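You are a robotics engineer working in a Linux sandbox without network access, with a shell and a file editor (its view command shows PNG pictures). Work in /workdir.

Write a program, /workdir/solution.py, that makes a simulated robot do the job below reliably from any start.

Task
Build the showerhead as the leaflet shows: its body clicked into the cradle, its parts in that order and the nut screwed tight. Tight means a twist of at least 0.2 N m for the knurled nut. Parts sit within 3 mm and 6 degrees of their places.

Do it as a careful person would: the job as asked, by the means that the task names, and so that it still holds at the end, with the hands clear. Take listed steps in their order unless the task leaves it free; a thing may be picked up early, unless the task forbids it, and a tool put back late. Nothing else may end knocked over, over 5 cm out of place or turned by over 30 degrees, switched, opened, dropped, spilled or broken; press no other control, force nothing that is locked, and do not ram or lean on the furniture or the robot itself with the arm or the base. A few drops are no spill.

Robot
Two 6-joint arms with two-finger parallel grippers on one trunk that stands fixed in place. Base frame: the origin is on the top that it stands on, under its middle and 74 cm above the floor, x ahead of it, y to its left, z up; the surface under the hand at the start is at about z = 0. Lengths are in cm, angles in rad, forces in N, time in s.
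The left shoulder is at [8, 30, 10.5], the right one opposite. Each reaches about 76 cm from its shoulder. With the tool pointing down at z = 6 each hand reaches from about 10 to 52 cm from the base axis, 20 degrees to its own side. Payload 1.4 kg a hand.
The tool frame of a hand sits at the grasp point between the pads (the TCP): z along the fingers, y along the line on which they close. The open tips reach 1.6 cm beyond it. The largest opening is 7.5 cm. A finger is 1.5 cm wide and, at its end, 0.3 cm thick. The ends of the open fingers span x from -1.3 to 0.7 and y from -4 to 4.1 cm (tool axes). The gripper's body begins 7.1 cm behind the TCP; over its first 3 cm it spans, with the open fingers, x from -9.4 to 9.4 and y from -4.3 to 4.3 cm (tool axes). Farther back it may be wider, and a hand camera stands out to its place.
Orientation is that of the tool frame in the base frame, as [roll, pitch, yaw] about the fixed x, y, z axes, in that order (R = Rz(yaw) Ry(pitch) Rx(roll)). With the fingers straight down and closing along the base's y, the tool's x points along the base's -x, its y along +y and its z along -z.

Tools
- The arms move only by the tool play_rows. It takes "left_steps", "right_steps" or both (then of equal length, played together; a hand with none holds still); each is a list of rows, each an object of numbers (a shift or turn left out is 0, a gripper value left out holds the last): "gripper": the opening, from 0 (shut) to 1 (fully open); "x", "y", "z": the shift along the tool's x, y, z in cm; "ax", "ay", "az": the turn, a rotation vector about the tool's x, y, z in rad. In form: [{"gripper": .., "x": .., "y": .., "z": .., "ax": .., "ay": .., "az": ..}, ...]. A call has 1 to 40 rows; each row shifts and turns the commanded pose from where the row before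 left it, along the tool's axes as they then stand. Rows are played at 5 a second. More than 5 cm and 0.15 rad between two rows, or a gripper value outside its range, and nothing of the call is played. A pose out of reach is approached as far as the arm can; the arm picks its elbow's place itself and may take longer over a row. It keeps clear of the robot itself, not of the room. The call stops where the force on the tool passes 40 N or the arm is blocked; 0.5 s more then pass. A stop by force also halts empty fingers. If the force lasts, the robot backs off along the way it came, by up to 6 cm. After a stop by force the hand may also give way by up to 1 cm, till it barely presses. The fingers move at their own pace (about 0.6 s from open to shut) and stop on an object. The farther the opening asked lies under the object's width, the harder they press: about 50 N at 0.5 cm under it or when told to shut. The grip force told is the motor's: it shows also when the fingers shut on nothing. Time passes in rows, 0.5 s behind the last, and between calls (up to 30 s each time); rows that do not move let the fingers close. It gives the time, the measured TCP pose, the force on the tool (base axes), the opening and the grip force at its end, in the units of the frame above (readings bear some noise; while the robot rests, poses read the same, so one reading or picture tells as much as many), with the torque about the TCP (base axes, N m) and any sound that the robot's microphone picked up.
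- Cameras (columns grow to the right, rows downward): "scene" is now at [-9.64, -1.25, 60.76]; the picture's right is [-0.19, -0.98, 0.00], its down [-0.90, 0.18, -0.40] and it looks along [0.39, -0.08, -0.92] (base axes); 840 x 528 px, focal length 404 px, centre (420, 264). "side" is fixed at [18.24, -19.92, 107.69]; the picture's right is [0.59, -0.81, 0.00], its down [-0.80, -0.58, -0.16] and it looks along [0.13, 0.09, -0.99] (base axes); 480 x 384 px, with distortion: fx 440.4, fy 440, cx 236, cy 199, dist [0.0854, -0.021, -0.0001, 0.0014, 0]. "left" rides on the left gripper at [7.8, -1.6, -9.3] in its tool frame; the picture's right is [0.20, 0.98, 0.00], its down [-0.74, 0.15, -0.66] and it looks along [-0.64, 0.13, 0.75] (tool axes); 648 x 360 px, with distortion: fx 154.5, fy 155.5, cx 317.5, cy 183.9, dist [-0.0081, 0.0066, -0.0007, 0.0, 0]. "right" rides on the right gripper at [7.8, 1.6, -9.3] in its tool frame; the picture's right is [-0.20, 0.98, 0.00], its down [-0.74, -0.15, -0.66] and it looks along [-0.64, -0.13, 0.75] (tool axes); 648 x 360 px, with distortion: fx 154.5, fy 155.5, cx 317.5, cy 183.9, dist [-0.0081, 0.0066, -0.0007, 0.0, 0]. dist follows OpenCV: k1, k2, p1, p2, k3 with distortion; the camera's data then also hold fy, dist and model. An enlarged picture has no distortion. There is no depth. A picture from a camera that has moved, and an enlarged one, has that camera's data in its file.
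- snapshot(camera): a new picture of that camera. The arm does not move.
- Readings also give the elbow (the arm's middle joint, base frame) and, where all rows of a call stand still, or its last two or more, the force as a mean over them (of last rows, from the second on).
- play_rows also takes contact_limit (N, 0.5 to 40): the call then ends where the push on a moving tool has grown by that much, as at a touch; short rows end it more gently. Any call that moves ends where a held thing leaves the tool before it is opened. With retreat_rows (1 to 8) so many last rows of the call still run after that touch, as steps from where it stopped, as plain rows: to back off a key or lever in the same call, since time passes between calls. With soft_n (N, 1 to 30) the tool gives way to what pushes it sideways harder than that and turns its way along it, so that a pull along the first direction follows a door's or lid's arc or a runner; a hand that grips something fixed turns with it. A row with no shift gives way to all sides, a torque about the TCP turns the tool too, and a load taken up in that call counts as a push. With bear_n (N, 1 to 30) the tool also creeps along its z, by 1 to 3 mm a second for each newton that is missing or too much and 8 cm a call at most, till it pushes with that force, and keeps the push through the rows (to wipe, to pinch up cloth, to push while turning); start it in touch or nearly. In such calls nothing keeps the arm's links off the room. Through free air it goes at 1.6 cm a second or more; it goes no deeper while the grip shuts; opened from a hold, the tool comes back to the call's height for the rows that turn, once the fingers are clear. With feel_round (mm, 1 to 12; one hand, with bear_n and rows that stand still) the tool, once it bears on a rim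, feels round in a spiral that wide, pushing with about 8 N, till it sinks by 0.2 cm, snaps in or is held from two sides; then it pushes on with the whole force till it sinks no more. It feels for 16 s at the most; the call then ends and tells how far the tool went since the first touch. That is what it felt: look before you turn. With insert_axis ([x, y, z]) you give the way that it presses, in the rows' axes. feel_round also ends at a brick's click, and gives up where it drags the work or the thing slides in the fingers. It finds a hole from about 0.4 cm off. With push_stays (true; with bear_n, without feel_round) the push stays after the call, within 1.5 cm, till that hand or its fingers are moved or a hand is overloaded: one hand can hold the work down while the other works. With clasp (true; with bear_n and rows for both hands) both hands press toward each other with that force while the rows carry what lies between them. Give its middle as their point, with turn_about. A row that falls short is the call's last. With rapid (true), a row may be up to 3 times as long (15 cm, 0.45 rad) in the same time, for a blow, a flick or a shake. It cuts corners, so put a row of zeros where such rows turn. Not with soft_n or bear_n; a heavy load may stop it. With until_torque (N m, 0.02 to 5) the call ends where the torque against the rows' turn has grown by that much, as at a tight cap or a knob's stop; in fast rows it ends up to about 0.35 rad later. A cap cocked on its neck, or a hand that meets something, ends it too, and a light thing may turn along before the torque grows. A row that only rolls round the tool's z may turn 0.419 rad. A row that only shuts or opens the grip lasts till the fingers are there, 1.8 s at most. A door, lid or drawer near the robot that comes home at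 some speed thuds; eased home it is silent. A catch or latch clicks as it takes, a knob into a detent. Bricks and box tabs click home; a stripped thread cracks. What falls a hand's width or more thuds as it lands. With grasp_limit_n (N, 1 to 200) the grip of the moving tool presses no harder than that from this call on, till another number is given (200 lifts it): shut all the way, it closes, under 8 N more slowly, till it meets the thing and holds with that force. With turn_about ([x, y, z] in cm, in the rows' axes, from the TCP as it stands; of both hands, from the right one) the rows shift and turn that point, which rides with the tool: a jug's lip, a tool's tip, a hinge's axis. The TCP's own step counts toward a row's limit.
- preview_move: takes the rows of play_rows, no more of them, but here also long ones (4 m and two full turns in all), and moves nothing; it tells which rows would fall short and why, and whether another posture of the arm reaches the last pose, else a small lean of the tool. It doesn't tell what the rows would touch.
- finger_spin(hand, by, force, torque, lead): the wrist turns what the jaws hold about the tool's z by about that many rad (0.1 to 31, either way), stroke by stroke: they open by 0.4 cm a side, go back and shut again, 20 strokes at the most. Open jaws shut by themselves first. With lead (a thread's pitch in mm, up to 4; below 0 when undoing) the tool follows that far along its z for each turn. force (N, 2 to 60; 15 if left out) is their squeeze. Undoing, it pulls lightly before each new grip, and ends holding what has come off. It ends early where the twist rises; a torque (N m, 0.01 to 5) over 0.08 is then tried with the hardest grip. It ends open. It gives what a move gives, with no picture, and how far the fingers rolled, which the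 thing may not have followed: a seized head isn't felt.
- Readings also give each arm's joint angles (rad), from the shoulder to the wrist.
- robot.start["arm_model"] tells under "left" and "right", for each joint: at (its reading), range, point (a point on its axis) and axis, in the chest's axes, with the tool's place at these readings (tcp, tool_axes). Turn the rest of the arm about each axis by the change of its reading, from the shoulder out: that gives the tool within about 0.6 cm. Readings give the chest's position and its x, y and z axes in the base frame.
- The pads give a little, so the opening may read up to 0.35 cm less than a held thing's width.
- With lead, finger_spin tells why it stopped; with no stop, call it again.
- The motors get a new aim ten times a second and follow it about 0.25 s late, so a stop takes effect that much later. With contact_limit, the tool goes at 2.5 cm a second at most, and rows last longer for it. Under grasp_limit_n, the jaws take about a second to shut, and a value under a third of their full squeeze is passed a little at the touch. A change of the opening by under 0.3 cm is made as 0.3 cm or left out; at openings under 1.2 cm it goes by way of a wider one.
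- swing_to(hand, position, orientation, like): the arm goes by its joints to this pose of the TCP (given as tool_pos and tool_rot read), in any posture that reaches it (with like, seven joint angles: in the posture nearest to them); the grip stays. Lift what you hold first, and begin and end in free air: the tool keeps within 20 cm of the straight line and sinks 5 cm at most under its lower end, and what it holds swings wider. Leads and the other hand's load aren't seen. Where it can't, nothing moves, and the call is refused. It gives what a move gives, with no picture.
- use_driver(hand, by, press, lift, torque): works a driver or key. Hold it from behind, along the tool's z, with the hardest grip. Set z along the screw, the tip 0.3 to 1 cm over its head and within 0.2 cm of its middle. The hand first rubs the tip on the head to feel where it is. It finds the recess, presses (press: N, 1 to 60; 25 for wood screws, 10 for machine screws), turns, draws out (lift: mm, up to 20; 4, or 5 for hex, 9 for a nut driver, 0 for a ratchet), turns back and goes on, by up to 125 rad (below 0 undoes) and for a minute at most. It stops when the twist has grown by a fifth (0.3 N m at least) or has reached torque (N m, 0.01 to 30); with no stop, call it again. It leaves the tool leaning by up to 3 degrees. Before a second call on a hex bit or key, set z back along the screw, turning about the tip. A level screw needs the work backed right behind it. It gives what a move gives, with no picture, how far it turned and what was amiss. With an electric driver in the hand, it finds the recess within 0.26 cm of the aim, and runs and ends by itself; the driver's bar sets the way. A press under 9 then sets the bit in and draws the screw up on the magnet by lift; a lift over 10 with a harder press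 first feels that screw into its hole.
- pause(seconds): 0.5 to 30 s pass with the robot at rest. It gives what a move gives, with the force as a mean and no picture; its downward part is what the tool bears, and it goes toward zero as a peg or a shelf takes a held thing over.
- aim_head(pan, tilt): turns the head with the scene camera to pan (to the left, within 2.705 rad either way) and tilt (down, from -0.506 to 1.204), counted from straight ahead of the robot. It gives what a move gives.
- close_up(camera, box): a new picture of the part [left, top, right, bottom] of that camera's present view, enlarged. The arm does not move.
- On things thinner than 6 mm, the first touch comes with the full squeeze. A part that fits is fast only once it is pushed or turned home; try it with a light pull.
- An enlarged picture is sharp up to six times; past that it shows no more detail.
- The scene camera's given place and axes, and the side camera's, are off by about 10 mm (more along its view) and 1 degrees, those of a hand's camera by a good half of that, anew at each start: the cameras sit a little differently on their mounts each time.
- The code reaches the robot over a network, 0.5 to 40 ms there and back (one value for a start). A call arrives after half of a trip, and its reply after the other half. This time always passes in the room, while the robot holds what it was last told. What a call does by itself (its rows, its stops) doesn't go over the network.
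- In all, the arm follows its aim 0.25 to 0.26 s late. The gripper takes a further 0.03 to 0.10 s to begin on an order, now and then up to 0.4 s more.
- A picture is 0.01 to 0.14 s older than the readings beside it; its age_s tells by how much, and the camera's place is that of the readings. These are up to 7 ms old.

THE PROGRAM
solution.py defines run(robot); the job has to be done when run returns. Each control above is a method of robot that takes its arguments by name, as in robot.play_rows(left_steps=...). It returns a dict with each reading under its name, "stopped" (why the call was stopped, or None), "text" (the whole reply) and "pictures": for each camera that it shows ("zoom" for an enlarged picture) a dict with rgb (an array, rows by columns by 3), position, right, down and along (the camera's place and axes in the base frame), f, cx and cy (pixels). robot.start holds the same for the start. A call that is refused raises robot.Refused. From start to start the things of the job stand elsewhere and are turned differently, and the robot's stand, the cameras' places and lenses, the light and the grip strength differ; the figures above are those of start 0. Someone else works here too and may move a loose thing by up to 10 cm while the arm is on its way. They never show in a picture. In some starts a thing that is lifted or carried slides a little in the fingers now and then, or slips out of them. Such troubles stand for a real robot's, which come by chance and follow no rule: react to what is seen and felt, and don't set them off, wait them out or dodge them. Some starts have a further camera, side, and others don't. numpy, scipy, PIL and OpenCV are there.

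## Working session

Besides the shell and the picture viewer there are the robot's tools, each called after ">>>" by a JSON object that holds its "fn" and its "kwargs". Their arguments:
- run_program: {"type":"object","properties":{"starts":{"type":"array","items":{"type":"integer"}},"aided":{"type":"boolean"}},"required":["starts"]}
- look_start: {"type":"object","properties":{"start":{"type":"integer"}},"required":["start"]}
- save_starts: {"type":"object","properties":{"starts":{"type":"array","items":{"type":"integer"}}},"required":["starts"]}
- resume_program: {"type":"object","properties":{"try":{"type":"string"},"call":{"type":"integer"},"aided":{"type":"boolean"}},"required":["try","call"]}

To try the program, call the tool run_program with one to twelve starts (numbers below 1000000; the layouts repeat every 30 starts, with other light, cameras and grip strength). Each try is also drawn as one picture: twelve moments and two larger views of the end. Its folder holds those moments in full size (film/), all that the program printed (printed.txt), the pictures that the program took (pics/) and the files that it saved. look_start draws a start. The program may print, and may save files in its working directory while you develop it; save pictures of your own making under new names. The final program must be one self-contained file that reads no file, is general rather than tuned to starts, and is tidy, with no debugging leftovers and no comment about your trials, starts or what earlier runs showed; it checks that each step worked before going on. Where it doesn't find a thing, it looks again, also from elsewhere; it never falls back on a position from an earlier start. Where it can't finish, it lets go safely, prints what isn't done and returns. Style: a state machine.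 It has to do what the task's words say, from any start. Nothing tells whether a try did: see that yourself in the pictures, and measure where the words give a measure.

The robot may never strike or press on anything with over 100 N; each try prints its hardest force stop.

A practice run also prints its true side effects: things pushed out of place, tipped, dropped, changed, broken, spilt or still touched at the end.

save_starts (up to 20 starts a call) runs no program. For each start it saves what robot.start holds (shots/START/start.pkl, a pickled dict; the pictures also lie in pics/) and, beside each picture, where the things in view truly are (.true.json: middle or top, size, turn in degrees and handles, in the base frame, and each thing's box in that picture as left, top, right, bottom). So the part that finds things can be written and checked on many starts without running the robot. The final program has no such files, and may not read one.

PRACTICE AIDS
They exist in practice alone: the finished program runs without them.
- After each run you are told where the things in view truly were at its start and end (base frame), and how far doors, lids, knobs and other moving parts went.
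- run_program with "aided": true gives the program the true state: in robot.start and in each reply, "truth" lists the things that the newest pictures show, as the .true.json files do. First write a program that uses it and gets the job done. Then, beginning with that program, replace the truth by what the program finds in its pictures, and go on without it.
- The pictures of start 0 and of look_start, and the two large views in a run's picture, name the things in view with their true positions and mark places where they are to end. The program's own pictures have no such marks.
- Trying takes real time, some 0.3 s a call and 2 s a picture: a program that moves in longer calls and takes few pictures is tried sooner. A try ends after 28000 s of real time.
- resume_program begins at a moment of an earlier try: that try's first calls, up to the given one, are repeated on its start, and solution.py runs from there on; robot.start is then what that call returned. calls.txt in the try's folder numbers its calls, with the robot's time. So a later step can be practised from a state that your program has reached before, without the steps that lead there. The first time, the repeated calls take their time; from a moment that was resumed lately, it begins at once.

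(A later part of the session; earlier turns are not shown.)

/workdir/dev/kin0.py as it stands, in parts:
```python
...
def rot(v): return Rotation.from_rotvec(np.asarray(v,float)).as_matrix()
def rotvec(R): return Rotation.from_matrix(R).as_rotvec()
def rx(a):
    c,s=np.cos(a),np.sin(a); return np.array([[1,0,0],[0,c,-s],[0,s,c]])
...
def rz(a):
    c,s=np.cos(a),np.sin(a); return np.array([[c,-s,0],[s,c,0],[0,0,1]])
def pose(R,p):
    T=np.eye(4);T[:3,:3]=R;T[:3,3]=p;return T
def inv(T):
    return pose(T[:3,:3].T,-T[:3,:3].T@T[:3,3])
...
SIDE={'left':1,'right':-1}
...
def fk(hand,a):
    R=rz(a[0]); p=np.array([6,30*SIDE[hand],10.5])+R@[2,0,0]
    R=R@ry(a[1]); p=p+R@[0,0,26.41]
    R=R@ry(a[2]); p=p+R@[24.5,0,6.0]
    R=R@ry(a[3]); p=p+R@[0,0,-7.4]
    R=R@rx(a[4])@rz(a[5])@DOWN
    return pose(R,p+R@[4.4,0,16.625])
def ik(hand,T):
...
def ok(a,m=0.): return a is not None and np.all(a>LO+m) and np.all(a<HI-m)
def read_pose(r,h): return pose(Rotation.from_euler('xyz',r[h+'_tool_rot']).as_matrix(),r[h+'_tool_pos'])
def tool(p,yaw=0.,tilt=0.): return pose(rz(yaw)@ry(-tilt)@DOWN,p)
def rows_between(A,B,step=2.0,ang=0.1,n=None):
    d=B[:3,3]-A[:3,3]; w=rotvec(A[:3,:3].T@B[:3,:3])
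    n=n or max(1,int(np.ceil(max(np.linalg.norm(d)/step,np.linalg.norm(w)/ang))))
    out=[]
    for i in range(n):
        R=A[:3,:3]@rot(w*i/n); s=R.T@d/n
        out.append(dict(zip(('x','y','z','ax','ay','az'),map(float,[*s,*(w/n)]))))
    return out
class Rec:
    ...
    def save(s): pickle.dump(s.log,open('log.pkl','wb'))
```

```bash
cd /workdir; cut -c1-150 runs/006_start1/printed.txt | head -90; ls runs/006_start1 runs/006_start1/pics
```

```text
[[ 0.   -0.   -0.    0.  ]
 [-0.   -0.   -0.    0.02]
 [ 0.   -0.    0.   -0.  ]
 [ 0.    0.    0.    0.  ]] [-0. -0.  0. -0.  0.  0.]
zero t 0.8 pos [39.81 29.35 11.34] err [ 0.01 -0.03  0.  ] ang [-0.11 -0.    0.  ] F [-0.2, -0.3, -0.3] None [] 0.51
zero t 1.5 pos [39.81 29.35 11.34] err [ 0.01 -0.03  0.  ] ang [-0.11 -0.    0.  ] F [-0.4, 0.4, -0.4] None [] 0.47
zero t 2.2 pos [39.81 29.35 11.34] err [ 0.01 -0.03  0.  ] ang [-0.11 -0.    0.  ] F [-0.4, -0.8, 0.3] None [] 0.46
clock: 2.2
left_tool_pos: [39.81, 29.35, 11.34]
left_tool_rot: [-3.128, -0.007, -3.138]
left_force: [-0.4, -0.8, 0.3]
left_mean force: [-0.18, 0.14, -0.45]
left_wrist_torque: [0.0, 0.01, 0.03]
left_gripper_width: 7.49
left_grip_force: 0.0
left_joint angles: [0.01, 0.438, 0.0, 1.337, 1.374, 1.557, 0.014]
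left_elbow: [19.19, 29.79, 34.4]
right_tool_pos: [39.76, -29.34, 12.18]
right_tool_rot: [3.126, -0.019, 3.138]
right_force: [0.6, 0.3, -0.2]
right_mean force: [-0.22, -0.03, -0.01]
right_wrist_torque: [0.01, -0.03, 0.01]
right_gripper_width: 7.49
right_grip_force: 0.0
right_joint angles: [0.01, 0.449, 0.0, 1.288, 1.422, 1.555, 0.014]
right_elbow: [19.49, -29.89, 34.29]
left joints allow a turn about the tool's z of: [2.094, -2.094]
chest position: [-0.0, -0.01, 10.49]
chest axes: [[1.0, 0.0, 0.0], [0.0, 1.0, 0.0], [0.0, 0.0, 1.0]]
head pan, tilt: [0.068, 1.068]
go t 5.0 pos [29.87 12.04 12.22] err [-0.13  0.04 -0.78] ang [ 0.01  1.59 -0.25] F [-1.0, 0.8, -2.5] None [] 2.0
clock: 5.0
left_tool_pos: [29.87, 12.04, 12.22]
left_tool_rot: [-3.126, -0.023, 2.537]
left_force: [-1.0, 0.8, -2.5]
left_wrist_torque: [-0.05, -0.03, -0.09]
left_gripper_width: 7.49
left_grip_force: 0.0
left_joint angles: [0.632, 0.291, 0.0, 1.506, 1.367, 1.553, 0.028]
left_elbow: [13.7, 24.29, 35.79]
right_tool_pos: [39.76, -29.34, 12.18]
right_tool_rot: [3.126, -0.019, 3.138]
right_force: [0.6, 0.7, 0.2]
right_wrist_torque: [0.01, 0.01, -0.03]
right_gripper_width: 7.49
right_grip_force: 0.1
right_joint angles: [0.01, 0.449, 0.0, 1.288, 1.422, 1.555, 0.014]
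right_elbow: [19.49, -29.89, 34.29]
left joints allow a turn about the tool's z of: [2.094, -2.094]
chest position: [-0.0, -0.01, 10.49]
chest axes: [[1.0, 0.0, 0.0], [0.0, 1.0, 0.0], [0.0, 0.0, 1.0]]
head pan, tilt: [0.068, 1.068]
zero t 5.7 pos [29.9  12.08 12.23] err [-0.1   0.08 -0.77] ang [ 0.2   1.46 -0.2 ] F [-0.7, 1.0, -2.9] None [] 0.56
zero t 6.5 pos [29.91 12.07 12.23] err [-0.09  0.07 -0.77] ang [ 0.2   1.46 -0.2 ] F [-1.1, 1.8, -3.1] None [] 0.83
zero t 7.2 pos [29.91 12.07 12.24] err [-0.09  0.07 -0.76] ang [ 0.09  1.4  -0.2 ] F [-0.8, 1.4, -2.9] None [] 0.65
step0+1 t 8.0 pos [29.95 12.05 12.29] err [-0.15  0.05 -0.71] ang [ 0.02  1.31 -0.2 ] F [-1.7, 1.0, -3.8] None [] 0.66
step0+1 t 8.7 pos [30.08 11.96 12.36] err [-0.12 -0.04 -0.64] ang [-0.09  1.04 -0.2 ] F [-1.7, 2.8, -3.4] None [] 0.65
step0+1 t 9.4 pos [30.14 11.97 12.43] err [-0.16 -0.03 -0.57] ang [-0.21  0.98 -0.26] F [-3.2, 1.4, -4.1] None [] 0.63
step0+1 t 10.2 pos [30.22 11.91 12.55] err [-0.18 -0.09 -0.45] ang [-0.3   0.83 -0.2 ] F [-3.4, 2.0, -3.1] None [] 0.74
step0+1 t 10.9 pos [30.24 11.95 12.58] err [-0.26 -0.05 -0.42] ang [-0.26  0.8  -0.09] F [-2.4, 2.3, -4.4] None [] 0.63
step0+1 t 11.7 pos [30.31 11.91 12.68] err [-0.29 -0.09 -0.32] ang [-0.4   0.69 -0.09] F [-3.7, 3.5, -3.6] None [] 0.89
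step0-1 t 12.4 pos [30.28 11.91 12.7 ] err [-0.22 -0.09 -0.3 ] ang [-0.4   0.69 -0.09] F [-3.0, 1.3, -3.0] None [] 0.71
step0-1 t 13.1 pos [30.27 11.87 12.7 ] err [-0.13 -0.13 -0.3 ] ang [-0.39  0.61 -0.2 ] F [-1.0, 0.9, -1.9] None [] 0.69
step0-1 t 13.9 pos [30.26 11.87 12.69] err [-0.04 -0.13 -0.31] ang [-0.45  0.52 -0.2 ] F [-0.5, -0.2, -0.8] None [] 0.68
step0-1 t 14.6 pos [30.25 11.85 12.7 ] err [ 0.05 -0.15 -0.3 ] ang [-0.45  0.52 -0.2 ] F [-0.3, 0.6, -1.0] None [] 0.72
step0-1 t 15.4 pos [30.25 11.85 12.7 ] err [ 0.15 -0.15 -0.3 ] ang [-0.45  0.52 -0.2 ] F [1.3, -1.1, -0.1] None [] 0.65
step0-1 t 16.1 pos [30.24 11.84 12.7 ] err [ 0.24 -0.16 -0.3 ] ang [-0.45  0.52 -0.2 ] F [2.8, -0.5, 0.1] None [] 0.65
step0-1 t 16.8 pos [30.23 11.83 12.71] err [ 0.33 -0.17 -0.29] ang [-0.5   0.55 -0.32] F [3.8, -1.5, -0.4] None [] 0.89
step0-1 t 17.6 pos [30.22 11.82 12.71] err [ 0.42 -0.18 -0.29] ang [-0.5   0.55 -0.2 ] F [5.0, -2.3, 1.9] None [] 0.65
step0-1 t 18.3 pos [30.15 11.77 12.71] err [ 0.45 -0.23 -0.29] ang [-0.5   0.55 -0.32] F [6.4, -3.0, 2.0] None [] 0.74
step0-1 t 19.1 pos [30.06 11.7  12.65] err [ 0.46 -0.3  -0.35] ang [-0.43  0.65 -0.32] F [6.5, -3.5, 2.9] None [] 0.69
step1+1 t 19.8 pos [30.02 11.74 12.62] err [ 0.42 -0.36 -0.38] ang [-0.37  0.74 -0.32] F [6.9, -3.7, 2.2] None [] 0.73
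step1+1 t 20.5 pos [29.96 11.8  12.64] err [ 0.36 -0.4  -0.36] ang [-0.3   0.83 -0.32] F [6.9, -4.6, 1.7] None [] 0.71
step1+1 t 21.3 pos [29.9  11.88 12.63] err [ 0.3  -0.42 -0.37] ang [-0.26  0.8  -0.26] F [6.8, -4.4, 2.2] None [] 0.66
step1+1 t 22.0 pos [29.92 11.94 12.66] err [ 0.32 -0.46 -0.34] ang [-0.3   0.83 -0.09] F [4.5, -4.7, 3.6] None [] 0.82
step1+1 t 22.8 pos [29.8  12.06 12.7 ] err [ 0.2  -0.44 -0.3 ] ang [-0.3   0.83 -0.09] F [6.4, -3.6, 2.4] None [] 0.7
step1+1 t 23.5 pos [29.79 12.11 12.62] err [ 0.19 -0.49 -0.38] ang [-0.27  0.88 -0.03] F [5.3, -4.1, 2.7] None [] 0.61
step1-1 t 24.2 pos [29.78 12.11 12.62] err [ 0.18 -0.39 -0.38] ang [-0.21  0.97 -0.03] F [4.7, -4.0, 2.6] None [] 0.69
step1-1 t 25.0 pos [29.75 12.08 12.62] err [ 0.15 -0.32 -0.38] ang [-0.21  0.98 -0.14] F [4.3, -4.3, 0.8] None [] 0.68
step1-1 t 25.7 pos [29.71 12.03 12.64] err [ 0.11 -0.27 -0.36] ang [-0.21  0.98 -0.2 ] F [3.5, -3.2, 1.0] None [] 0.69
step1-1 t 26.4 pos [29.69 12.01 12.64] err [ 0.09 -0.19 -0.36] ang [-0.21  0.98 -0.2 ] F [4.3, -2.0, 0.6] None [] 0.64
step1-1 t 27.2 pos [29.68 12.   12.65] err [ 0.08 -0.1  -0.35] ang [-0.17  1.02 -0.32] F [3.2, -1.9, 0.4] None [] 1.09
step1-1 t 27.9 pos [29.67 11.99 12.65] err [ 0.07 -0.01 -0.35] ang [-0.17  1.02 -0.32] F [2.0, -0.2, -0.6] None [] 0.64
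step1-1 t 28.7 pos [29.66 11.98 12.65] err [ 0.06  0.08 -0.35] ang [-0.17  1.02 -0.32] F [-0.3, 0.9, -1.8] None [] 0.63
step1-1 t 29.4 pos [29.64 11.95 12.66] err [ 0.04  0.15 -0.34] ang [-0.16  0.94 -0.2 ] F [-1.0, 2.2, -2.1] None [] 0.69
step1-1 t 30.1 pos [29.55 11.81 12.65] err [-0.05  0.11 -0.35] ang [-0.2   0.98 -0.32] F [-1.1, 3.0, -2.9] None [] 0.67
step1-1 t 30.9 pos [29.52 11.76 12.66] err [-0.08  0.16 -0.34] ang [-0.21  0.98 -0.26] F [-2.7, 2.9, -2.8] None [] 0.67
step2+1 t 31.6 pos [29.5  11.75 12.69] err [-0.1   0.15 -0.41] ang [-0.21  0.98 -0.26] F [-2.8, 3.7, -3.1] None [] 0.68
step2+1 t 32.4 pos [29.59 11.67 12.81] err [-0.01  0.07 -0.39] ang [-0.37  0.74 -0.2 ] F [-2.4, 2.9, -4.0] None [] 0.92
step2+1 t 33.1 pos [29.59 11.69 12.91] err [-0.01  0.09 -0.39] ang [-0.37  0.74 -0.2 ] F [-3.5, 3.9, -3.2] None [] 0.65
runs/006_start1:
calls.txt
film
film.png
log.pkl
pics
printed.txt
solution.py

runs/006_start1/pics:
000_left.json
000_left.png
000_right.json
000_right.png
000_scene.json
000_scene.png
000_side.json
000_side.png
067_left.json
067_left.png
068_zoom.json
068_zoom.png
069_zoom.json
069_zoom.png
070_zoom.json
070_zoom.png
```

```bash
cd /workdir; cat > dev/jerr.py <<'E'
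import sys; sys.path.insert(0,'dev')
from kin0 import *
np.set_printoptions(precision=1,suppress=True,linewidth=200)
L=pickle.load(open(sys.argv[1]+'/log.pkl','rb')); h='left'
C=read_pose(L[0][2],h); a0=None
for n,k,r in L[1:62]:
    if n!='play_rows': break
    for w in k[h+'_steps']:
        C=C@pose(rot([w.get(x,0) for x in('ax','ay','az')]),[w.get(x,0) for x in 'xyz'])
    ac=ik(h,C); am=ik(h,read_pose(r,h))
    if r['clock']<5: continue
    if a0 is None: a0=ac
    print((ac-a0)*1e3,(am-a0)*1e3,(ac-am)*1e3)
E
python3 dev/jerr.py runs/006_start1
```

```text
[0. 0. 0. 0. 0. 0.] [  6.   15.4  15.4  -8.2 -16.2 -10.6] [ -6.  -15.4 -15.4   8.2  16.2  10.6]
[0. 0. 0. 0. 0. 0.] [  5.6  15.5  14.8  -7.6 -12.2  -9.2] [ -5.6 -15.5 -14.8   7.6  12.2   9.2]
[0. 0. 0. 0. 0. 0.] [  5.6  16.1  14.1  -7.5 -12.2  -9.2] [ -5.6 -16.1 -14.1   7.5  12.2   9.2]
[0. 0. 0. 0. 0. 0.] [  6.   14.1  15.8  -9.3 -13.2  -9.6] [ -6.  -14.1 -15.8   9.3  13.2   9.6]
[ 1.7  3.2 -4.1  0.9 -0.  -1.7] [  6.2  14.   13.6  -9.  -13.1  -9.8] [ -4.5 -10.8 -17.7   9.9  13.1   8.1]
[ 3.4  6.4 -8.3  1.9 -0.  -3.4] [  5.8  15.6   7.7  -9.7 -12.   -9.4] [ -2.3  -9.2 -16.   11.6  12.    5.9]
[  5.2   9.6 -12.4   2.8  -0.   -5.2] [  7.3  15.5   4.8  -8.6 -12.9 -11.9] [ -2.2  -5.9 -17.2  11.4  12.9   6.8]
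[  6.9  12.9 -16.6   3.8  -0.   -6.9] [  7.4  16.7  -2.2  -5.9 -12.8 -11. ] [ -0.5  -3.9 -14.5   9.7  12.8   4.1]
[  8.6  16.1 -20.8   4.7  -0.   -8.6] [  8.5  16.5  -3.   -4.8 -11.8 -10. ] [  0.1  -0.4 -17.8   9.5  11.8   1.5]
[ 10.2  19.4 -25.1   5.7  -0.  -10.2] [  9.1  16.9  -8.1  -3.2 -12.8 -10.7] [  1.1   2.4 -17.    8.9  12.8   0.5]
[  8.6  16.1 -20.8   4.7  -0.   -8.6] [  8.6  16.   -7.7  -2.7 -12.8 -10.2] [ -0.1   0.1 -13.2   7.4  12.8   1.7]
[  6.9  12.9 -16.6   3.8  -0.   -6.9] [  6.8  15.7  -7.5  -3.5 -11.7 -10.4] [ 0.1 -2.8 -9.1  7.3 11.7  3.5]
[  5.2   9.6 -12.4   2.8  -0.   -5.2] [  6.6  13.5  -4.5  -6.3 -11.7 -10.2] [-1.4 -3.8 -7.9  9.1 11.7  5. ]
[ 3.4  6.4 -8.3  1.9 -0.  -3.4] [  6.   13.6  -5.1  -5.8 -11.7  -9.5] [-2.5 -7.2 -3.1  7.7 11.7  6.1]
[ 1.7  3.2 -4.1  0.9 -0.  -1.7] [  6.   13.6  -5.1  -5.8 -11.7  -9.5] [ -4.2 -10.4   1.    6.7  11.7   7.8]
[0. 0. 0. 0. 0. 0.] [  5.6  13.5  -5.   -5.8 -11.7  -9.1] [ -5.6 -13.5   5.    5.8  11.7   9.1]
[-1.7 -3.2  4.1 -0.9  0.   1.7] [  5.4  13.5  -5.3  -5.5 -12.7 -11. ] [ -7.1 -16.7   9.4   4.6  12.7  12.7]
[-3.5 -6.4  8.2 -1.8  0.   3.5] [  5.2  13.4  -5.2  -5.5 -12.7  -8.8] [ -8.7 -19.7  13.4   3.7  12.7  12.3]
[-5.2 -9.6 12.3 -2.7  0.   5.2] [  2.6  12.3  -3.8  -5.9 -12.7  -8.2] [ -7.8 -21.9  16.1   3.2  12.7  13.4]
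[ -7.  -12.7  16.3  -3.6   0.    7. ] [ -0.5  12.9  -1.8  -6.5 -12.8  -5.1] [ -6.5 -25.6  18.1   2.9  12.8  12.1]
[ -4.6 -15.1  19.3  -4.2   0.    4.6] [ -0.2  12.5   0.2  -6.1 -12.8  -5.3] [ -4.4 -27.6  19.1   1.9  12.8  10. ]
[ -2.3 -17.5  22.3  -4.8   0.    2.3] [  0.1  11.1   1.6  -4.1 -12.9  -5.7] [ -2.4 -28.6  20.7  -0.7  12.9   8. ]
[  0.1 -19.8  25.3  -5.5  -0.   -0.1] [  0.6   7.3   6.9  -5.6 -11.9  -5.2] [ -0.5 -27.1  18.4   0.1  11.9   5.1]
[  2.5 -22.2  28.3  -6.1  -0.   -2.5] [  3.2   6.5   6.8  -4.7 -12.9  -4.8] [ -0.8 -28.7  21.5  -1.4  12.9   2.4]
[  4.8 -24.5  31.2  -6.7  -0.   -4.8] [  4.   -0.1  13.7  -5.  -12.9  -5.6] [  0.9 -24.4  17.5  -1.7  12.9   0.7]
[  7.2 -26.9  34.2  -7.3  -0.   -7.2] [  5.1  -0.8  17.9  -7.6 -12.9  -5.7] [  2.1 -26.1  16.2   0.2  12.9  -1.5]
[  4.8 -24.5  31.2  -6.7  -0.   -4.8] [  5.    0.8  16.3  -5.5 -13.   -5.6] [ -0.2 -25.3  15.   -1.2  13.    0.7]
[  2.5 -22.2  28.3  -6.1  -0.   -2.5] [  3.5   0.6  16.6  -5.5 -13.   -6.1] [ -1.  -22.8  11.7  -0.6  13.    3.6]
[  0.1 -19.8  25.3  -5.5  -0.   -0.1] [  1.5   0.5  15.9  -4.8 -13.   -5.1] [ -1.4 -20.3   9.5  -0.7  13.    5. ]
[ -2.3 -17.5  22.3  -4.8   0.    2.3] [  0.7   0.3  16.1  -4.8 -13.   -4.3] [ -3.  -17.8   6.2  -0.   13.    6.6]
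[ -4.6 -15.1  19.3  -4.2   0.    4.6] [  0.    1.2  14.7  -3.3 -13.   -5.6] [ -4.7 -16.3   4.6  -0.9  13.   10.3]
[ -7.  -12.7  16.3  -3.6   0.    7. ] [ -0.4   1.1  14.8  -3.4 -13.   -5.2] [ -6.6 -13.9   1.5  -0.2  13.   12.2]
[ -9.3 -10.4  13.3  -2.9   0.    9.3] [ -0.8   1.1  14.9  -3.4 -13.   -4.8] [ -8.5 -11.4  -1.7   0.5  13.   14.1]
[-11.7  -8.   10.2  -2.2   0.   11.7] [ -2.1   0.2  15.4  -4.1 -12.   -1.5] [-9.6 -8.1 -5.3  1.8 12.  13.2]
[-14.   -5.5   7.1  -1.6   0.   14. ] [ -6.7   0.6  15.3  -4.4 -13.1   1.1] [-7.3 -6.2 -8.2  2.8 13.1 12.9]
[-16.3  -3.1   4.   -0.9   0.   16.3] [ -8.2   0.9  14.6  -4.  -13.1   3.6] [ -8.1  -4.  -10.6   3.1  13.1  12.7]
[-16.3  -2.9  -0.2   3.1   0.   16.3] [ -8.8   0.5  13.9  -2.9 -13.1   4.2] [ -7.5  -3.4 -14.1   6.   13.1  12.1]
[-16.3  -2.8  -4.4   7.2   0.   16.3] [ -9.1   0.7   8.   -2.2 -12.9   5.5] [ -7.2  -3.4 -12.4   9.4  12.9  10.8]
[-16.3  -2.5  -8.6  11.2   0.   16.3] [ -8.6   0.3   4.4   1.7 -12.9   5. ] [ -7.7  -2.9 -13.1   9.5  12.9  11.3]
[-16.3  -2.3 -12.9  15.2   0.   16.3] [ -8.4   0.8   0.3   5.4 -12.9   4.8] [ -7.9  -3.1 -13.2   9.8  12.9  11.5]
[-16.3  -2.1 -17.2  19.3   0.   16.3] [ -9.    0.6  -3.4   9.3 -12.9   5.4] [ -7.3  -2.7 -13.8  10.   12.9  10.9]
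[-16.3  -1.8 -21.5  23.3   0.   16.3] [ -9.1   1.6  -7.9  14.8 -13.    3.5] [ -7.2  -3.4 -13.6   8.5  13.   12.8]
[-16.3  -2.1 -17.2  19.3   0.   16.3] [ -9.6  -0.3  -6.6  13.4 -12.9   4. ] [ -6.7  -1.7 -10.6   5.9  12.9  12.3]
[-16.3  -2.3 -12.9  15.2   0.   16.3] [ -9.5   0.5  -7.7  13.7 -12.9   3.9] [-6.9 -2.8 -5.2  1.6 12.9 12.4]
[-16.3  -2.5  -8.6  11.2   0.   16.3] [ -9.5   1.1  -8.   13.4 -12.9   3.9] [-6.8 -3.6 -0.6 -2.2 12.9 12.4]
[-16.3  -2.8  -4.4   7.2   0.   16.3] [ -9.8  -0.   -7.   11.5 -12.8   4.2] [-6.5 -2.7  2.6 -4.3 12.8 12.1]
[-16.3  -2.9  -0.2   3.1   0.   16.3] [ -9.5   1.2  -8.9  12.2 -12.8   4. ] [-6.8 -4.1  8.7 -9.1 12.8 12.4]
[-16.3  -3.1   4.   -0.9   0.   16.3] [ -9.8   1.4  -8.8  11.9 -12.8   4.2] [ -6.5  -4.5  12.8 -12.8  12.8  12.1]
[-16.3  -3.3   8.2  -4.9   0.   16.3] [ -9.8   1.4  -8.8  11.9 -12.8   4.2] [ -6.5  -4.7  17.  -16.8  12.8  12.1]
[-16.3  -3.4  12.4  -8.9   0.   16.3] [-11.    1.7  -8.8  11.6 -10.8   5.4] [ -5.3  -5.2  21.2 -20.6  10.8  10.9]
[-16.3  -3.6  16.5 -12.9   0.   16.3] [-10.4   1.5  -7.1   7.  -12.7   4.8] [ -6.   -5.1  23.5 -20.   12.7  11.5]
[-16.3  -3.7  20.6 -16.9   0.   16.3] [-10.   -0.6  -0.    0.  -12.6   4.4] [ -6.3  -3.1  20.6 -17.   12.6  11.9]
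```

```bash
cd /workdir; cat >> dev/kin0.py <<'E'
def project(p,P):
    d=np.asarray(P,float)-p['position']; z=d@p['along']
    return np.stack([p['cx']+p['f']*(d@p['right'])/z, p['cy']+p.get('fy',p['f'])*(d@p['down'])/z],-1)
def mount(h):
    s=SIDE[h]; r=np.array([.2025*s,.9793,0]); a=np.array([-.643,.133*s,.7543]); a/=np.linalg.norm(a); r-=a*(a@r); r/=np.linalg.norm(r)
    return pose(np.stack([r,np.cross(a,r),a],1),[7.75,-1.6*s,-9.4])
class Mover:
    def __init__(s,robot,h): s.r=robot; s.h=h; s.C=read_pose(robot.start,h); s.last=robot.start
    def joint(s,a,hold=2,**k):
        a0=ik(s.h,s.C); n=max(1,int(np.ceil(max(np.abs(a-a0).max()/0.07,np.linalg.norm(fk(s.h,a)[:3,3]-s.C[:3,3])/2.5))))
        rows=[]
        for i in range(1,n+1):
            T=fk(s.h,a0+(a-a0)*i/n); rows+=rows_between(s.C,T,4,.14); s.C=T
        rows+=[{}]*hold
        for i in range(0,len(rows),40): s.last=s.r.play_rows(**{s.h+'_steps':rows[i:i+40]},**k)
        if s.last['stopped']: print('STOP',s.last['stopped'])
        return s.last
    def line(s,T,step=2.,hold=2,**k):
        rows=rows_between(s.C,T,step)+[{}]*hold; s.C=T
        for i in range(0,len(rows),40): s.last=s.r.play_rows(**{s.h+'_steps':rows[i:i+40]},**k)
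        if s.last['stopped']: print('STOP',s.last['stopped'])
        return s.last
    def grip(s,g,**k):
        s.last=s.r.play_rows(**{s.h+'_steps':[{'gripper':g},{},{}]},**k); return s.last
    def zoom(s,P,m=10):
        M=read_pose(s.last,s.h)@mount(s.h); d=(np.asarray(P,float)-M[:3,3])@M[:3,:3]; u=317.5+154.5*d[:,:2]/d[:,2:]+[0,-133.6]
        b=[max(0,u[:,0].min()-m),max(0,u[:,1].min()-m),min(648,u[:,0].max()+m),min(360,u[:,1].max()+m)]
        return s.r.close_up(camera=s.h,box=[int(x) for x in b])
E
cat > dev/e2.py <<'E'
def run(robot):
    robot=Rec(robot); rng=np.random.default_rng(1)
    cor=np.array([[32+x,y,z] for x in(-6,6) for y in(-14,14) for z in (0,4)],float)
    M={h:Mover(robot,h) for h in SIDE}
    robot.snapshot(camera='scene')
    for h in SIDE:
        m=M[h]; s=SIDE[h]; home=ik(h,m.C); n=0
        for g in (1,.5,0):
            m.grip(g); robot.close_up(camera=h,box=[242,135,394,219])
        m.grip(1)
        while n<16:
            T=tool([rng.uniform(16,44),s*rng.uniform(-8,26),rng.uniform(10,22)],rng.uniform(-2.6,2.6),rng.uniform(-.2,.6))@pose(rx(rng.uniform(-.3,.3)),[0,0,0])
            a=ik(h,T)
            if not ok(a,.08) or abs(a[0])>1.2: continue
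            K=T@mount(h); d=(cor-K[:3,3])@K[:3,:3]
            if d[:,2].min()<5: continue
            u=d[:,:2]/d[:,2:]
            if np.abs(u[:,0]).max()>1.8 or u[:,1].min()<-1.05 or u[:,1].max()>.3: continue
            a0=ik(h,m.C)
            if min(fk(h,a0+(a-a0)*t)[2,3] for t in np.linspace(0,1,12))<9: continue
            n+=1
            m.joint(a,3); robot.snapshot(camera=h); m.zoom(cor,25)
            if n%4==0:
                for sg in (1,-1):
                    m.joint(a+sg*.06,0); m.joint(a,3); m.zoom(cor,25)
        m.joint(home)
    robot.save()
E
cat dev/kin0.py dev/e2.py > solution.py
```

```text
(no output)
```

>>> {"fn": "run_program", "kwargs": {"starts": [1,31], "aided": true}}

```text
start 1: the program ran to its end; ended at 180 s after 161 calls; force stops 0; side effects: none; picture: runs/007_start1/film.png
truly, at the start (base frame, cm): mesh strainer middle [6.5, 16.2, 0.4], turned -173.0 degrees; pleated filter middle [54.2, 22.1, 0.5], turned -55.0 degrees; bead cartridge middle [15.3, -0.2, 0.5], turned -121.0 degrees; spray rotor middle [48.8, 32.8, 0.4], turned 5.0 degrees; spindle seal middle [22.6, 4.3, 0.4], turned 35.0 degrees; spray plate middle [46.2, 10.9, 0.8], turned -170.0 degrees; showerhead body middle [39.4, -31.3, 3.5], turned -145.0 degrees; knurled nut middle [41.8, -4.7, 0.7], turned 174.0 degrees; showerhead leaflet middle [65.5, -6.9, 13.3], turned -88.0 degrees
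truly, at the end (base frame, cm): mesh strainer middle [6.5, 16.2, 0.4], turned -173.0 degrees; pleated filter middle [54.2, 22.1, 0.5], turned -55.0 degrees; bead cartridge middle [15.3, -0.2, 0.5], turned -121.0 degrees; spray rotor middle [48.8, 32.8, 0.4], turned 5.0 degrees; spindle seal middle [22.6, 4.3, 0.4], turned 35.0 degrees; spray plate middle [46.2, 10.9, 0.8], turned -170.0 degrees; showerhead body middle [39.4, -31.3, 3.5], turned -145.0 degrees; knurled nut middle [41.8, -4.7, 0.7], turned 174.0 degrees; showerhead leaflet middle [65.5, -6.9, 13.3], turned -88.0 degrees

start 31: the program ran to its end; ended at 179 s after 161 calls; force stops 0; side effects: none; picture: runs/007_start31/film.png
truly, at the start (base frame, cm): mesh strainer middle [6.5, 16.2, 0.4], turned -173.0 degrees; pleated filter middle [54.2, 22.1, 0.5], turned -55.0 degrees; bead cartridge middle [15.3, -0.2, 0.5], turned -121.0 degrees; spray rotor middle [48.8, 32.8, 0.4], turned 5.0 degrees; spindle seal middle [22.6, 4.3, 0.4], turned 35.0 degrees; spray plate middle [46.2, 10.9, 0.8], turned -170.0 degrees; showerhead body middle [39.4, -31.3, 3.5], turned -145.0 degrees; knurled nut middle [41.8, -4.7, 0.7], turned 174.0 degrees; showerhead leaflet middle [65.5, -6.9, 13.3], turned -88.0 degrees
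truly, at the end (base frame, cm): mesh strainer middle [6.5, 16.2, 0.4], turned -173.0 degrees; pleated filter middle [54.2, 22.1, 0.5], turned -55.0 degrees; bead cartridge middle [15.3, -0.2, 0.5], turned -121.0 degrees; spray rotor middle [48.8, 32.8, 0.4], turned 5.0 degrees; spindle seal middle [22.6, 4.3, 0.4], turned 35.0 degrees; spray plate middle [46.2, 10.9, 0.8], turned -170.0 degrees; showerhead body middle [39.4, -31.3, 3.5], turned -145.0 degrees; knurled nut middle [41.8, -4.7, 0.7], turned 174.0 degrees; showerhead leaflet middle [65.5, -6.9, 13.3], turned -88.0 degrees
```

```bash
cd /workdir; ls -l --time-style=full-iso runs/007_start*/log.pkl; cat > dev/mont.py <<'E'
import sys,glob
from PIL import Image, ImageDraw
def mont(files,out,cols=3,w=None):
    ims=[Image.open(f).convert('RGB') for f in files]
    W=w or max(i.width for i in ims); H=max(int(i.height*W/i.width) for i in ims)
    im=Image.new('RGB',(W*cols,H*((len(ims)+cols-1)//cols)))
    for k,(i,f) in enumerate(zip(ims,files)):
        i=i.resize((W,int(i.height*W/i.width)),Image.LANCZOS); ImageDraw.Draw(i).text((3,3),'/'.join(f.split('/')[-3::2]) if f.count('/')>1 else f,fill=(255,0,255)); im.paste(i,((k%cols)*W,(k//cols)*H))
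    im.save(out)
if __name__=='__main__':
    mont(sys.argv[4:],sys.argv[1],int(sys.argv[2]),int(sys.argv[3]) or None)
E
ls runs/007_start1/pics | grep png | head -30 | tr '\n' ' '; cd runs; python3 ../dev/mont.py ../tmp/m.png 3 560 $(ls 007_start1/pics/*zoom.png | head -6) $(ls 007_start31/pics/*zoom.png | head -6)
```

```text
-rw-r--r-- 1 agent agent 461084 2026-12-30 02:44:11.760450085 +0000 runs/007_start1/log.pkl
-rw-r--r-- 1 agent agent 460833 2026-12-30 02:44:09.448450001 +0000 runs/007_start31/log.pkl
000_left.png 000_right.png 000_scene.png 000_side.png 001_scene.png 003_zoom.png 005_zoom.png 007_zoom.png 011_left.png 012_zoom.png 015_left.png 016_zoom.png 018_left.png 019_zoom.png 022_left.png 023_zoom.png 026_zoom.png 030_zoom.png 032_left.png 033_zoom.png 036_left.png 037_zoom.png 039_left.png 040_zoom.png 043_left.png 044_zoom.png 047_zoom.png 051_zoom.png 053_left.png 054_zoom.png 
```

View /workdir/tmp/m.png

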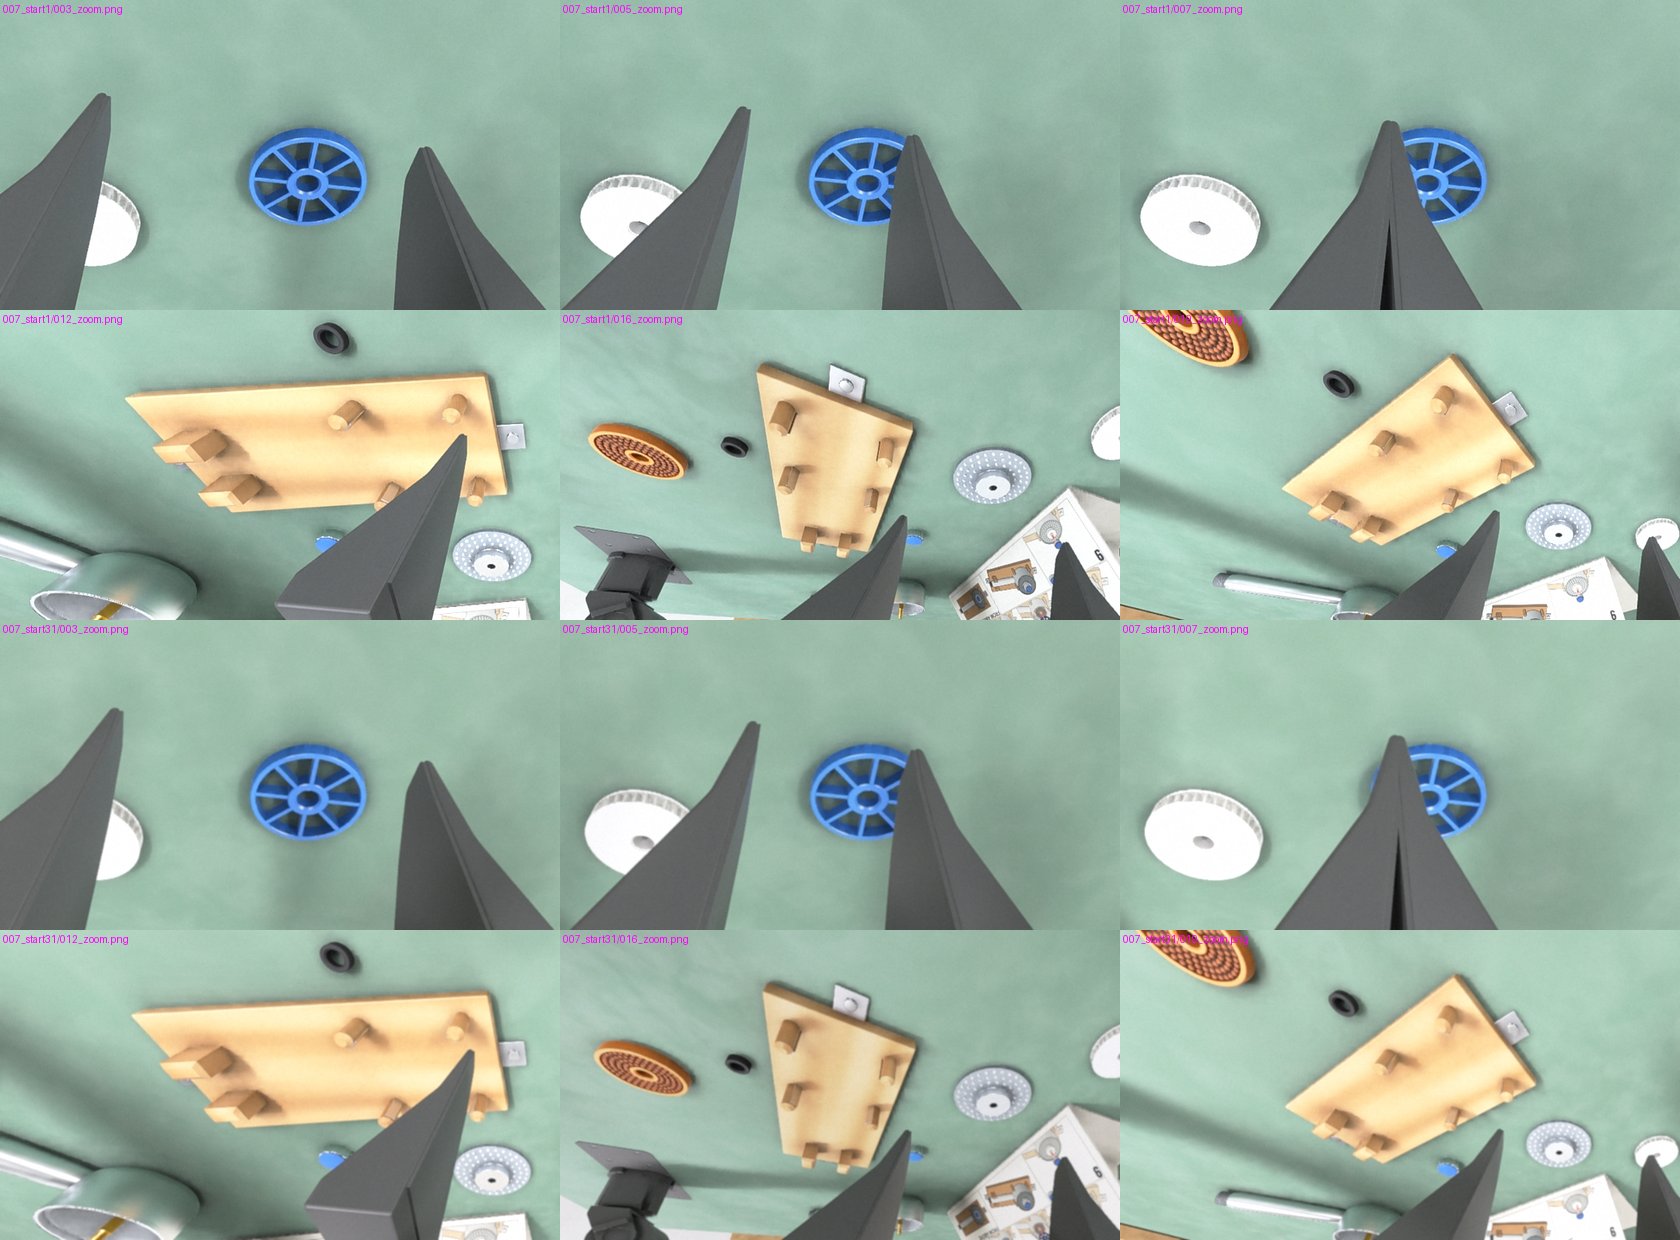

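```bash
cd /workdir; cat > dev/dl.py <<'E'
"""dev helpers: load a run's log with its pictures"""
import sys,json,glob,os,pickle,numpy as np,cv2
sys.path.insert(0,'/workdir/dev')
from kin0 import *
np.set_printoptions(precision=3,suppress=True,linewidth=200)
def pic(f):
    p={k:(np.array(v,float) if isinstance(v,list) else v) for k,v in json.load(open(f[:-4]+'.json')).items()}
    p['rgb']=cv2.imread(f)[:,:,::-1].copy(); p['file']=f; return p
def zooms(run):
    L=pickle.load(open(run+'/log.pkl','rb')); last=L[0][2]; out=[]
    files=sorted(glob.glob(run+'/pics/*zoom.png')); i=0
    for n,k,r in L[1:]:
        if 'left_tool_pos' in r: last=r
        if n=='close_up':
            p=pic(files[i]); i+=1; p['cam']=k['camera']; p['read']=last; p['box']=k['box']; p['truth']=r.get('truth'); out.append(p)
    return out
def campose(p): 
    R=np.stack([p['right'],p['down'],p['along']],1); U,_,V=np.linalg.svd(R); return pose(U@V,p['position'])
def back(p,uv,z):
    uv=np.asarray(uv,float); d=((uv[...,0:1]-p['cx'])/p['f'])*p['right']+((uv[...,1:2]-p['cy'])/p['f'])*p['down']+p['along']
    return p['position']+d*((z-p['position'][2])/d[...,2:3])
E
python3 - <<'E'
import sys; sys.path.insert(0,'dev')
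from dl import *
p=pic('runs/005_start1/pics/010_zoom.png')
c=back(p,[(48,170),(744,176),(768,438),(16,434)],1.2); print(c,np.linalg.norm(c-np.roll(c,1,0),axis=1),c.mean(0))
print(back(p,[(102,213),(317,213),(82,394),(311,395)],1.2))
print(back(p,[(95,160),(316,161),(74,349),(309,350)],3.8))
print(back(p,[(623,266),(698,267),(631,370),(710,371)],1.2))
for run in ['runs/007_start1']:
    Z=zooms(run)
    for h in SIDE:
        X=[inv(read_pose(p['read'],h))@campose(p) for p in Z if p['cam']==h]
        print(h,np.mean([x[:3,3] for x in X],0),np.std([x[:3,3] for x in X],0),np.degrees([rotvec(inv(mount(h))[:3,:3]@x[:3,:3]) for x in X]).mean(0))
    print([(p['box'],p['f'],p['cx'],p['cy']) for p in Z[:6]])
E
```

```text
[[ 36.631  13.177   1.2  ]
 [ 36.38  -11.409   1.2  ]
 [ 25.8   -11.328   1.2  ]
 [ 25.937  13.208   1.2  ]] [10.694 24.587 10.581 24.537] [31.187  0.912  1.2  ]
[[34.771 11.117  1.2  ]
 [34.775  3.617  1.2  ]
 [27.452 11.184  1.2  ]
 [27.418  3.619  1.2  ]]
[[35.131 11.057  3.8  ]
 [35.093  3.553  3.8  ]
 [27.595 11.105  3.8  ]
 [27.561  3.575  3.8  ]]
[[32.553 -6.944  1.2  ]
 [32.513 -9.515  1.2  ]
 [28.387 -6.998  1.2  ]
 [28.349 -9.623  1.2  ]]
left [ 7.761 -1.633 -9.397] [0.029 0.021 0.017] [ 0.001 -0.006 -0.055]
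right [ 7.769  1.595 -9.401] [0.02  0.027 0.02 ] [ 0.034 -0.048  0.001]
[([242, 135, 394, 219], 657.5, 321.7, 208.6), ([242, 135, 394, 219], 657.5, 321.7, 208.6), ([242, 135, 394, 219], 657.5, 321.7, 208.6), ([30, 106, 318, 245], 362.1, 646.8, 198.9), ([162, 49, 310, 217], 332.1, 499.3, 288.2), ([109, 47, 322, 222], 318.9, 532.9, 280.8)]
```

```bash
cd /workdir; cat > dev/vis0.py <<'E'
from dl import *
from scipy.optimize import least_squares
class View:
    def __init__(s,p):
        s.p=p; s.img=cv2.GaussianBlur(p['rgb'].astype(np.float32),(0,0),0.8); s.f=p['f']; s.c=np.array([p['cx'],p['cy']])-.5; s.T=campose(p); s.h,s.w=s.img.shape[:2]
    def px(s,P): return s.c+s.f*P[...,:2]/np.maximum(P[...,2:],.5)
    def sample(s,uv): 
        uv=uv.astype(np.float32); return cv2.remap(s.img,uv[...,0],uv[...,1],cv2.INTER_LINEAR,borderMode=cv2.BORDER_REPLICATE)
def tf(T,P): return np.asarray(P,float)@T[:3,:3].T+T[:3,3]
def dT(x): return pose(rot(x[3:6]),x[:3])
def unit(v): return v/np.maximum(np.linalg.norm(v,axis=-1,keepdims=True),1e-9)
def warm(c): return (c[...,0]-c[...,1])/(c.sum(-1)+30)
def normals(v,T,P,t,out):
    u=v.px(tf(T,P)); d=unit(v.px(tf(T,P+.01*t))-u); n=np.stack([-d[:,1],d[:,0]],1)
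    n*=np.sign(((v.px(tf(T,P+.01*out))-u)*n).sum(1))[:,None]; return u,n
def search(v,u,n,rng,score,gap=3.):
    """best edge along each normal; score(inside,outside,gradient)->strength"""
    st=.5; k=int(rng/st); g=int(gap/st); s=np.arange(-k-g-1,k+g+2)*st
    C=v.sample(u[:,None]+s[None,:,None]*n[:,None]); m=2*k+3
    G=(C[:,g+1:g+1+m]-C[:,g-1:g-1+m])
    S=score(C[:,:m],C[:,2*g:2*g+m],G); mag,okk=S
    peak=(mag[:,1:-1]>=mag[:,:-2])&(mag[:,1:-1]>mag[:,2:])&okk[:,1:-1]
    sc=np.where(peak,mag[:,1:-1],0)*np.exp(-.5*(np.arange(-k,k+1)/max(k,1))**2)
    j=sc.argmax(1); i=np.arange(len(u)); a,b,c=mag[i,j],mag[i,j+1],mag[i,j+2]
    off=(j-k+np.clip(.5*(a-c)/np.minimum(a-2*b+c,-1e-6),-.5,.5))*st
    q=u+off[:,None]*n
    good=(sc[i,j]>0)&(q[:,0]>2)&(q[:,1]>2)&(q[:,0]<v.w-3)&(q[:,1]<v.h-3)
    return q,good
def wood_edge(i,o,G):
    d=-(G[...,0]-G[...,1]); return d,(d>3)&(warm(i)>.035)&(warm(o)<-.02)
def box_sil(eye,lo,hi,rho,n=40):
    """silhouette of a box with rounded edges: list of (axis,signs,t)"""
    out=[]
    for ax in range(2):
        b=1-ax
        for sb in(-1,1):
            side=eye[b]>hi[b] if sb>0 else eye[b]<lo[b]
            for t in np.linspace(.03,.97,n if ax==0 else n//2): out.append((ax,sb,0 if side else 1,t))
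    return np.array(out)
def box_pts(S,eye,lo,hi,rho,rho_b):
    N=len(S); P=np.zeros((N,3)); t=np.zeros((N,3)); o=np.zeros((N,3)); ax=S[:,0].astype(int); i=np.arange(N)
    r=np.where(S[:,2]>0,rho,rho_b)
    P[i,ax]=lo[ax]+S[:,3]*(hi-lo)[ax]; P[i,1-ax]=np.where(S[:,1]>0,hi[1-ax]-r,lo[1-ax]+r); P[:,2]=np.where(S[:,2]>0,hi[2]-r,lo[2]+r)
    t[i,ax]=1; o[i,1-ax]=S[:,1]; o[:,2]=S[:,2]*2-1
    m=unit(np.cross(P-eye,t)); m*=np.sign((m*o).sum(1))[:,None]
    return P+r[:,None]*m,t,m
def draw(v,pts,out,scale=2):
    im=cv2.resize(v.p['rgb'][:,:,::-1],None,fx=scale,fy=scale,interpolation=cv2.INTER_CUBIC)
    for u,col in pts:
        for a in u:
            if np.abs(a).max()<5000: cv2.circle(im,tuple(int(round(x)) for x in ((a+.5)*scale-.5)*8),10,col,-1,cv2.LINE_AA,3)
    cv2.imwrite(out,im)
E
cat > dev/cal1.py <<'E'
from vis0 import *
# board-only poses for every tour picture, with the board's size fitted over all of them
W=pose(rz(np.radians(-90.2)),[31.2,7.35,0])
def fitpose(v,T,g,rngs=(40,25,12,6,3)):
    lo,hi=np.array([-5.85,-g[1]/2,0]),np.array([g[0]-5.85,g[1]/2,g[2]])
    for rng in rngs:
        eye=inv(T)[:3,3]; S=box_sil(eye,lo,hi,g[3]); P,t,o=box_pts(S,eye,lo,hi,g[3],g[4])
        u,n=normals(v,T,P,t,o); q,good=search(v,u,n,rng,wood_edge)
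        f=lambda x:np.r_[((v.px(tf(dT(x)@T,P[good]))-q[good])*n[good]).sum(1),x*[1,1,1,10,10,10]*(rng/20)]
        r=least_squares(f,np.zeros(6),loss='cauchy',f_scale=max(.4,rng/6)); T=dT(r.x)@T
    return T,(S[good],q[good],n[good]),np.median(np.abs(r.fun[:-6]))
g=np.array([24.6,10.6,1.2,.15,.15]); obs=[]
for run in ['runs/007_start1','runs/007_start31']:
    for p in zooms(run):
        if p['box']==[242,135,394,219]: continue
        v=View(p); T,o,e=fitpose(v,inv(v.T)@W,g); obs.append([v,T,o,e,run])
print([ (len(o[2][0]),round(o[3],2)) for o in obs])
for it in range(2):
    use=[o for o in obs if o[3]<.4 and len(o[2][0])>50]
    def res(gg):
        G=np.r_[24.6,gg]; lo,hi=np.array([-5.85,-G[1]/2,0]),np.array([G[0]-5.85,G[1]/2,G[2]]); out=[]
        for v,T,(S,q,n),e,_ in use:
            P,_,_=box_pts(S,inv(T)[:3,3],lo,hi,G[3],G[4]); f=lambda x:((v.px(tf(dT(x)@T,P))-q)*n).sum(1)
            r=f(np.zeros(6)); J=np.stack([(f(np.eye(6)[k]*1e-4)-r)/1e-4 for k in range(6)],1); w=np.ones(len(r))
            for _ in range(4):
                x=np.linalg.lstsq(J*w[:,None],-r*w,rcond=None)[0]; w=1/np.sqrt(1+((r+J@x)/.4)**2)
            out.append(r+J@x)
        return np.concatenate(out)
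    r=least_squares(res,g[1:],loss='cauchy',f_scale=.4,diff_step=1e-3); g=np.r_[24.6,r.x]; print(g,np.median(np.abs(r.fun)))
    for o in obs: o[1:4]=fitpose(o[0],o[1],g,(6,3,2))
print([ (len(o[2][0]),round(float(o[3]),2)) for o in obs])
pickle.dump((g,[(o[0].p,o[1],o[3],len(o[2][0]),o[4]) for o in obs]),open('tmp/cal1.pkl','wb'))
E
time python3 dev/cal1.py | sed 's/np.float64//g'
```

```text
[(80, (0.13)), (73, (0.19)), (49, (0.13)), (90, (0.19)), (90, (0.18)), (87, (0.11)), (88, (0.16)), (87, (0.13)), (86, (0.11)), (88, (0.14)), (89, (0.11)), (86, (0.1)), (82, (0.15)), (77, (0.1)), (102, (0.12)), (78, (0.17)), (83, (0.14)), (83, (0.11)), (66, (0.11)), (79, (0.08)), (77, (0.11)), (83, (0.15)), (83, (0.14)), (81, (0.19)), (87, (0.16)), (84, (0.15)), (89, (0.14)), (101, (0.1)), (94, (0.12)), (101, (0.13)), (86, (0.18)), (68, (0.16)), (64, (0.17)), (73, (0.12)), (81, (0.08)), (87, (0.11)), (91, (0.19)), (88, (0.17)), (77, (0.11)), (90, (0.07)), (85, (0.08)), (97, (0.11)), (95, (0.07)), (31, (0.19)), (81, (0.24)), (101, (0.13)), (99, (0.11)), (103, (0.1)), (88, (0.15)), (66, (0.17)), (66, (0.24)), (88, (0.16)), (89, (0.16)), (91, (0.14)), (83, (0.12)), (85, (0.13)), (86, (0.12)), (86, (0.16)), (84, (0.1)), (79, (0.14)), (81, (0.11)), (74, (0.12)), (101, (0.12)), (82, (0.19)), (79, (0.18)), (78, (0.14)), (79, (0.11)), (78, (0.17)), (92, (0.08)), (82, (0.21)), (82, (0.17)), (82, (0.13)), (62, (0.13)), (60, (0.11)), (88, (0.11)), (87, (0.1)), (88, (0.11)), (92, (0.11)), (65, (0.18)), (61, (0.17)), (65, (0.19)), (57, (0.13)), (65, (0.13)), (62, (0.11)), (75, (0.17)), (64, (0.13)), (68, (0.13)), (89, (0.09)), (88, (0.1)), (90, (0.08)), (95, (0.12)), (35, (0.11)), (74, (0.24)), (99, (0.12)), (99, (0.13)), (100, (0.11))]
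[24.6   10.875  1.525  0.218  0.689] 0.0966515026952025
[24.6   10.88   1.443  0.197  0.589] 0.08915946235187475
[(81, 0.07), (69, 0.11), (49, 0.09), (92, 0.09), (90, 0.07), (88, 0.08), (87, 0.1), (87, 0.07), (85, 0.06), (88, 0.08), (88, 0.08), (85, 0.06), (83, 0.07), (76, 0.08), (100, 0.07), (80, 0.1), (82, 0.07), (83, 0.09), (66, 0.08), (78, 0.07), (78, 0.06), (80, 0.08), (84, 0.09), (83, 0.1), (87, 0.07), (82, 0.09), (89, 0.07), (97, 0.09), (94, 0.07), (98, 0.07), (84, 0.11), (69, 0.1), (64, 0.08), (73, 0.08), (81, 0.07), (86, 0.08), (89, 0.09), (87, 0.11), (79, 0.1), (88, 0.05), (86, 0.08), (91, 0.06), (94, 0.04), (30, 0.08), (82, 0.13), (99, 0.06), (99, 0.08), (99, 0.08), (87, 0.12), (60, 0.19), (68, 0.11), (87, 0.07), (89, 0.09), (91, 0.08), (84, 0.08), (86, 0.12), (85, 0.11), (85, 0.08), (85, 0.09), (80, 0.1), (81, 0.09), (73, 0.08), (102, 0.11), (80, 0.11), (77, 0.1), (78, 0.14), (78, 0.08), (81, 0.12), (92, 0.1), (81, 0.1), (83, 0.1), (81, 0.08), (62, 0.13), (62, 0.13), (89, 0.11), (89, 0.09), (89, 0.1), (89, 0.07), (65, 0.11), (62, 0.15), (68, 0.08), (59, 0.09), (64, 0.13), (62, 0.1), (75, 0.09), (65, 0.11), (69, 0.08), (88, 0.08), (87, 0.08), (87, 0.09), (94, 0.07), (32, 0.1), (74, 0.13), (101, 0.08), (100, 0.11), (101, 0.09)]
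real	0m9.839s
user	0m9.147s
sys	0m0.641s
```

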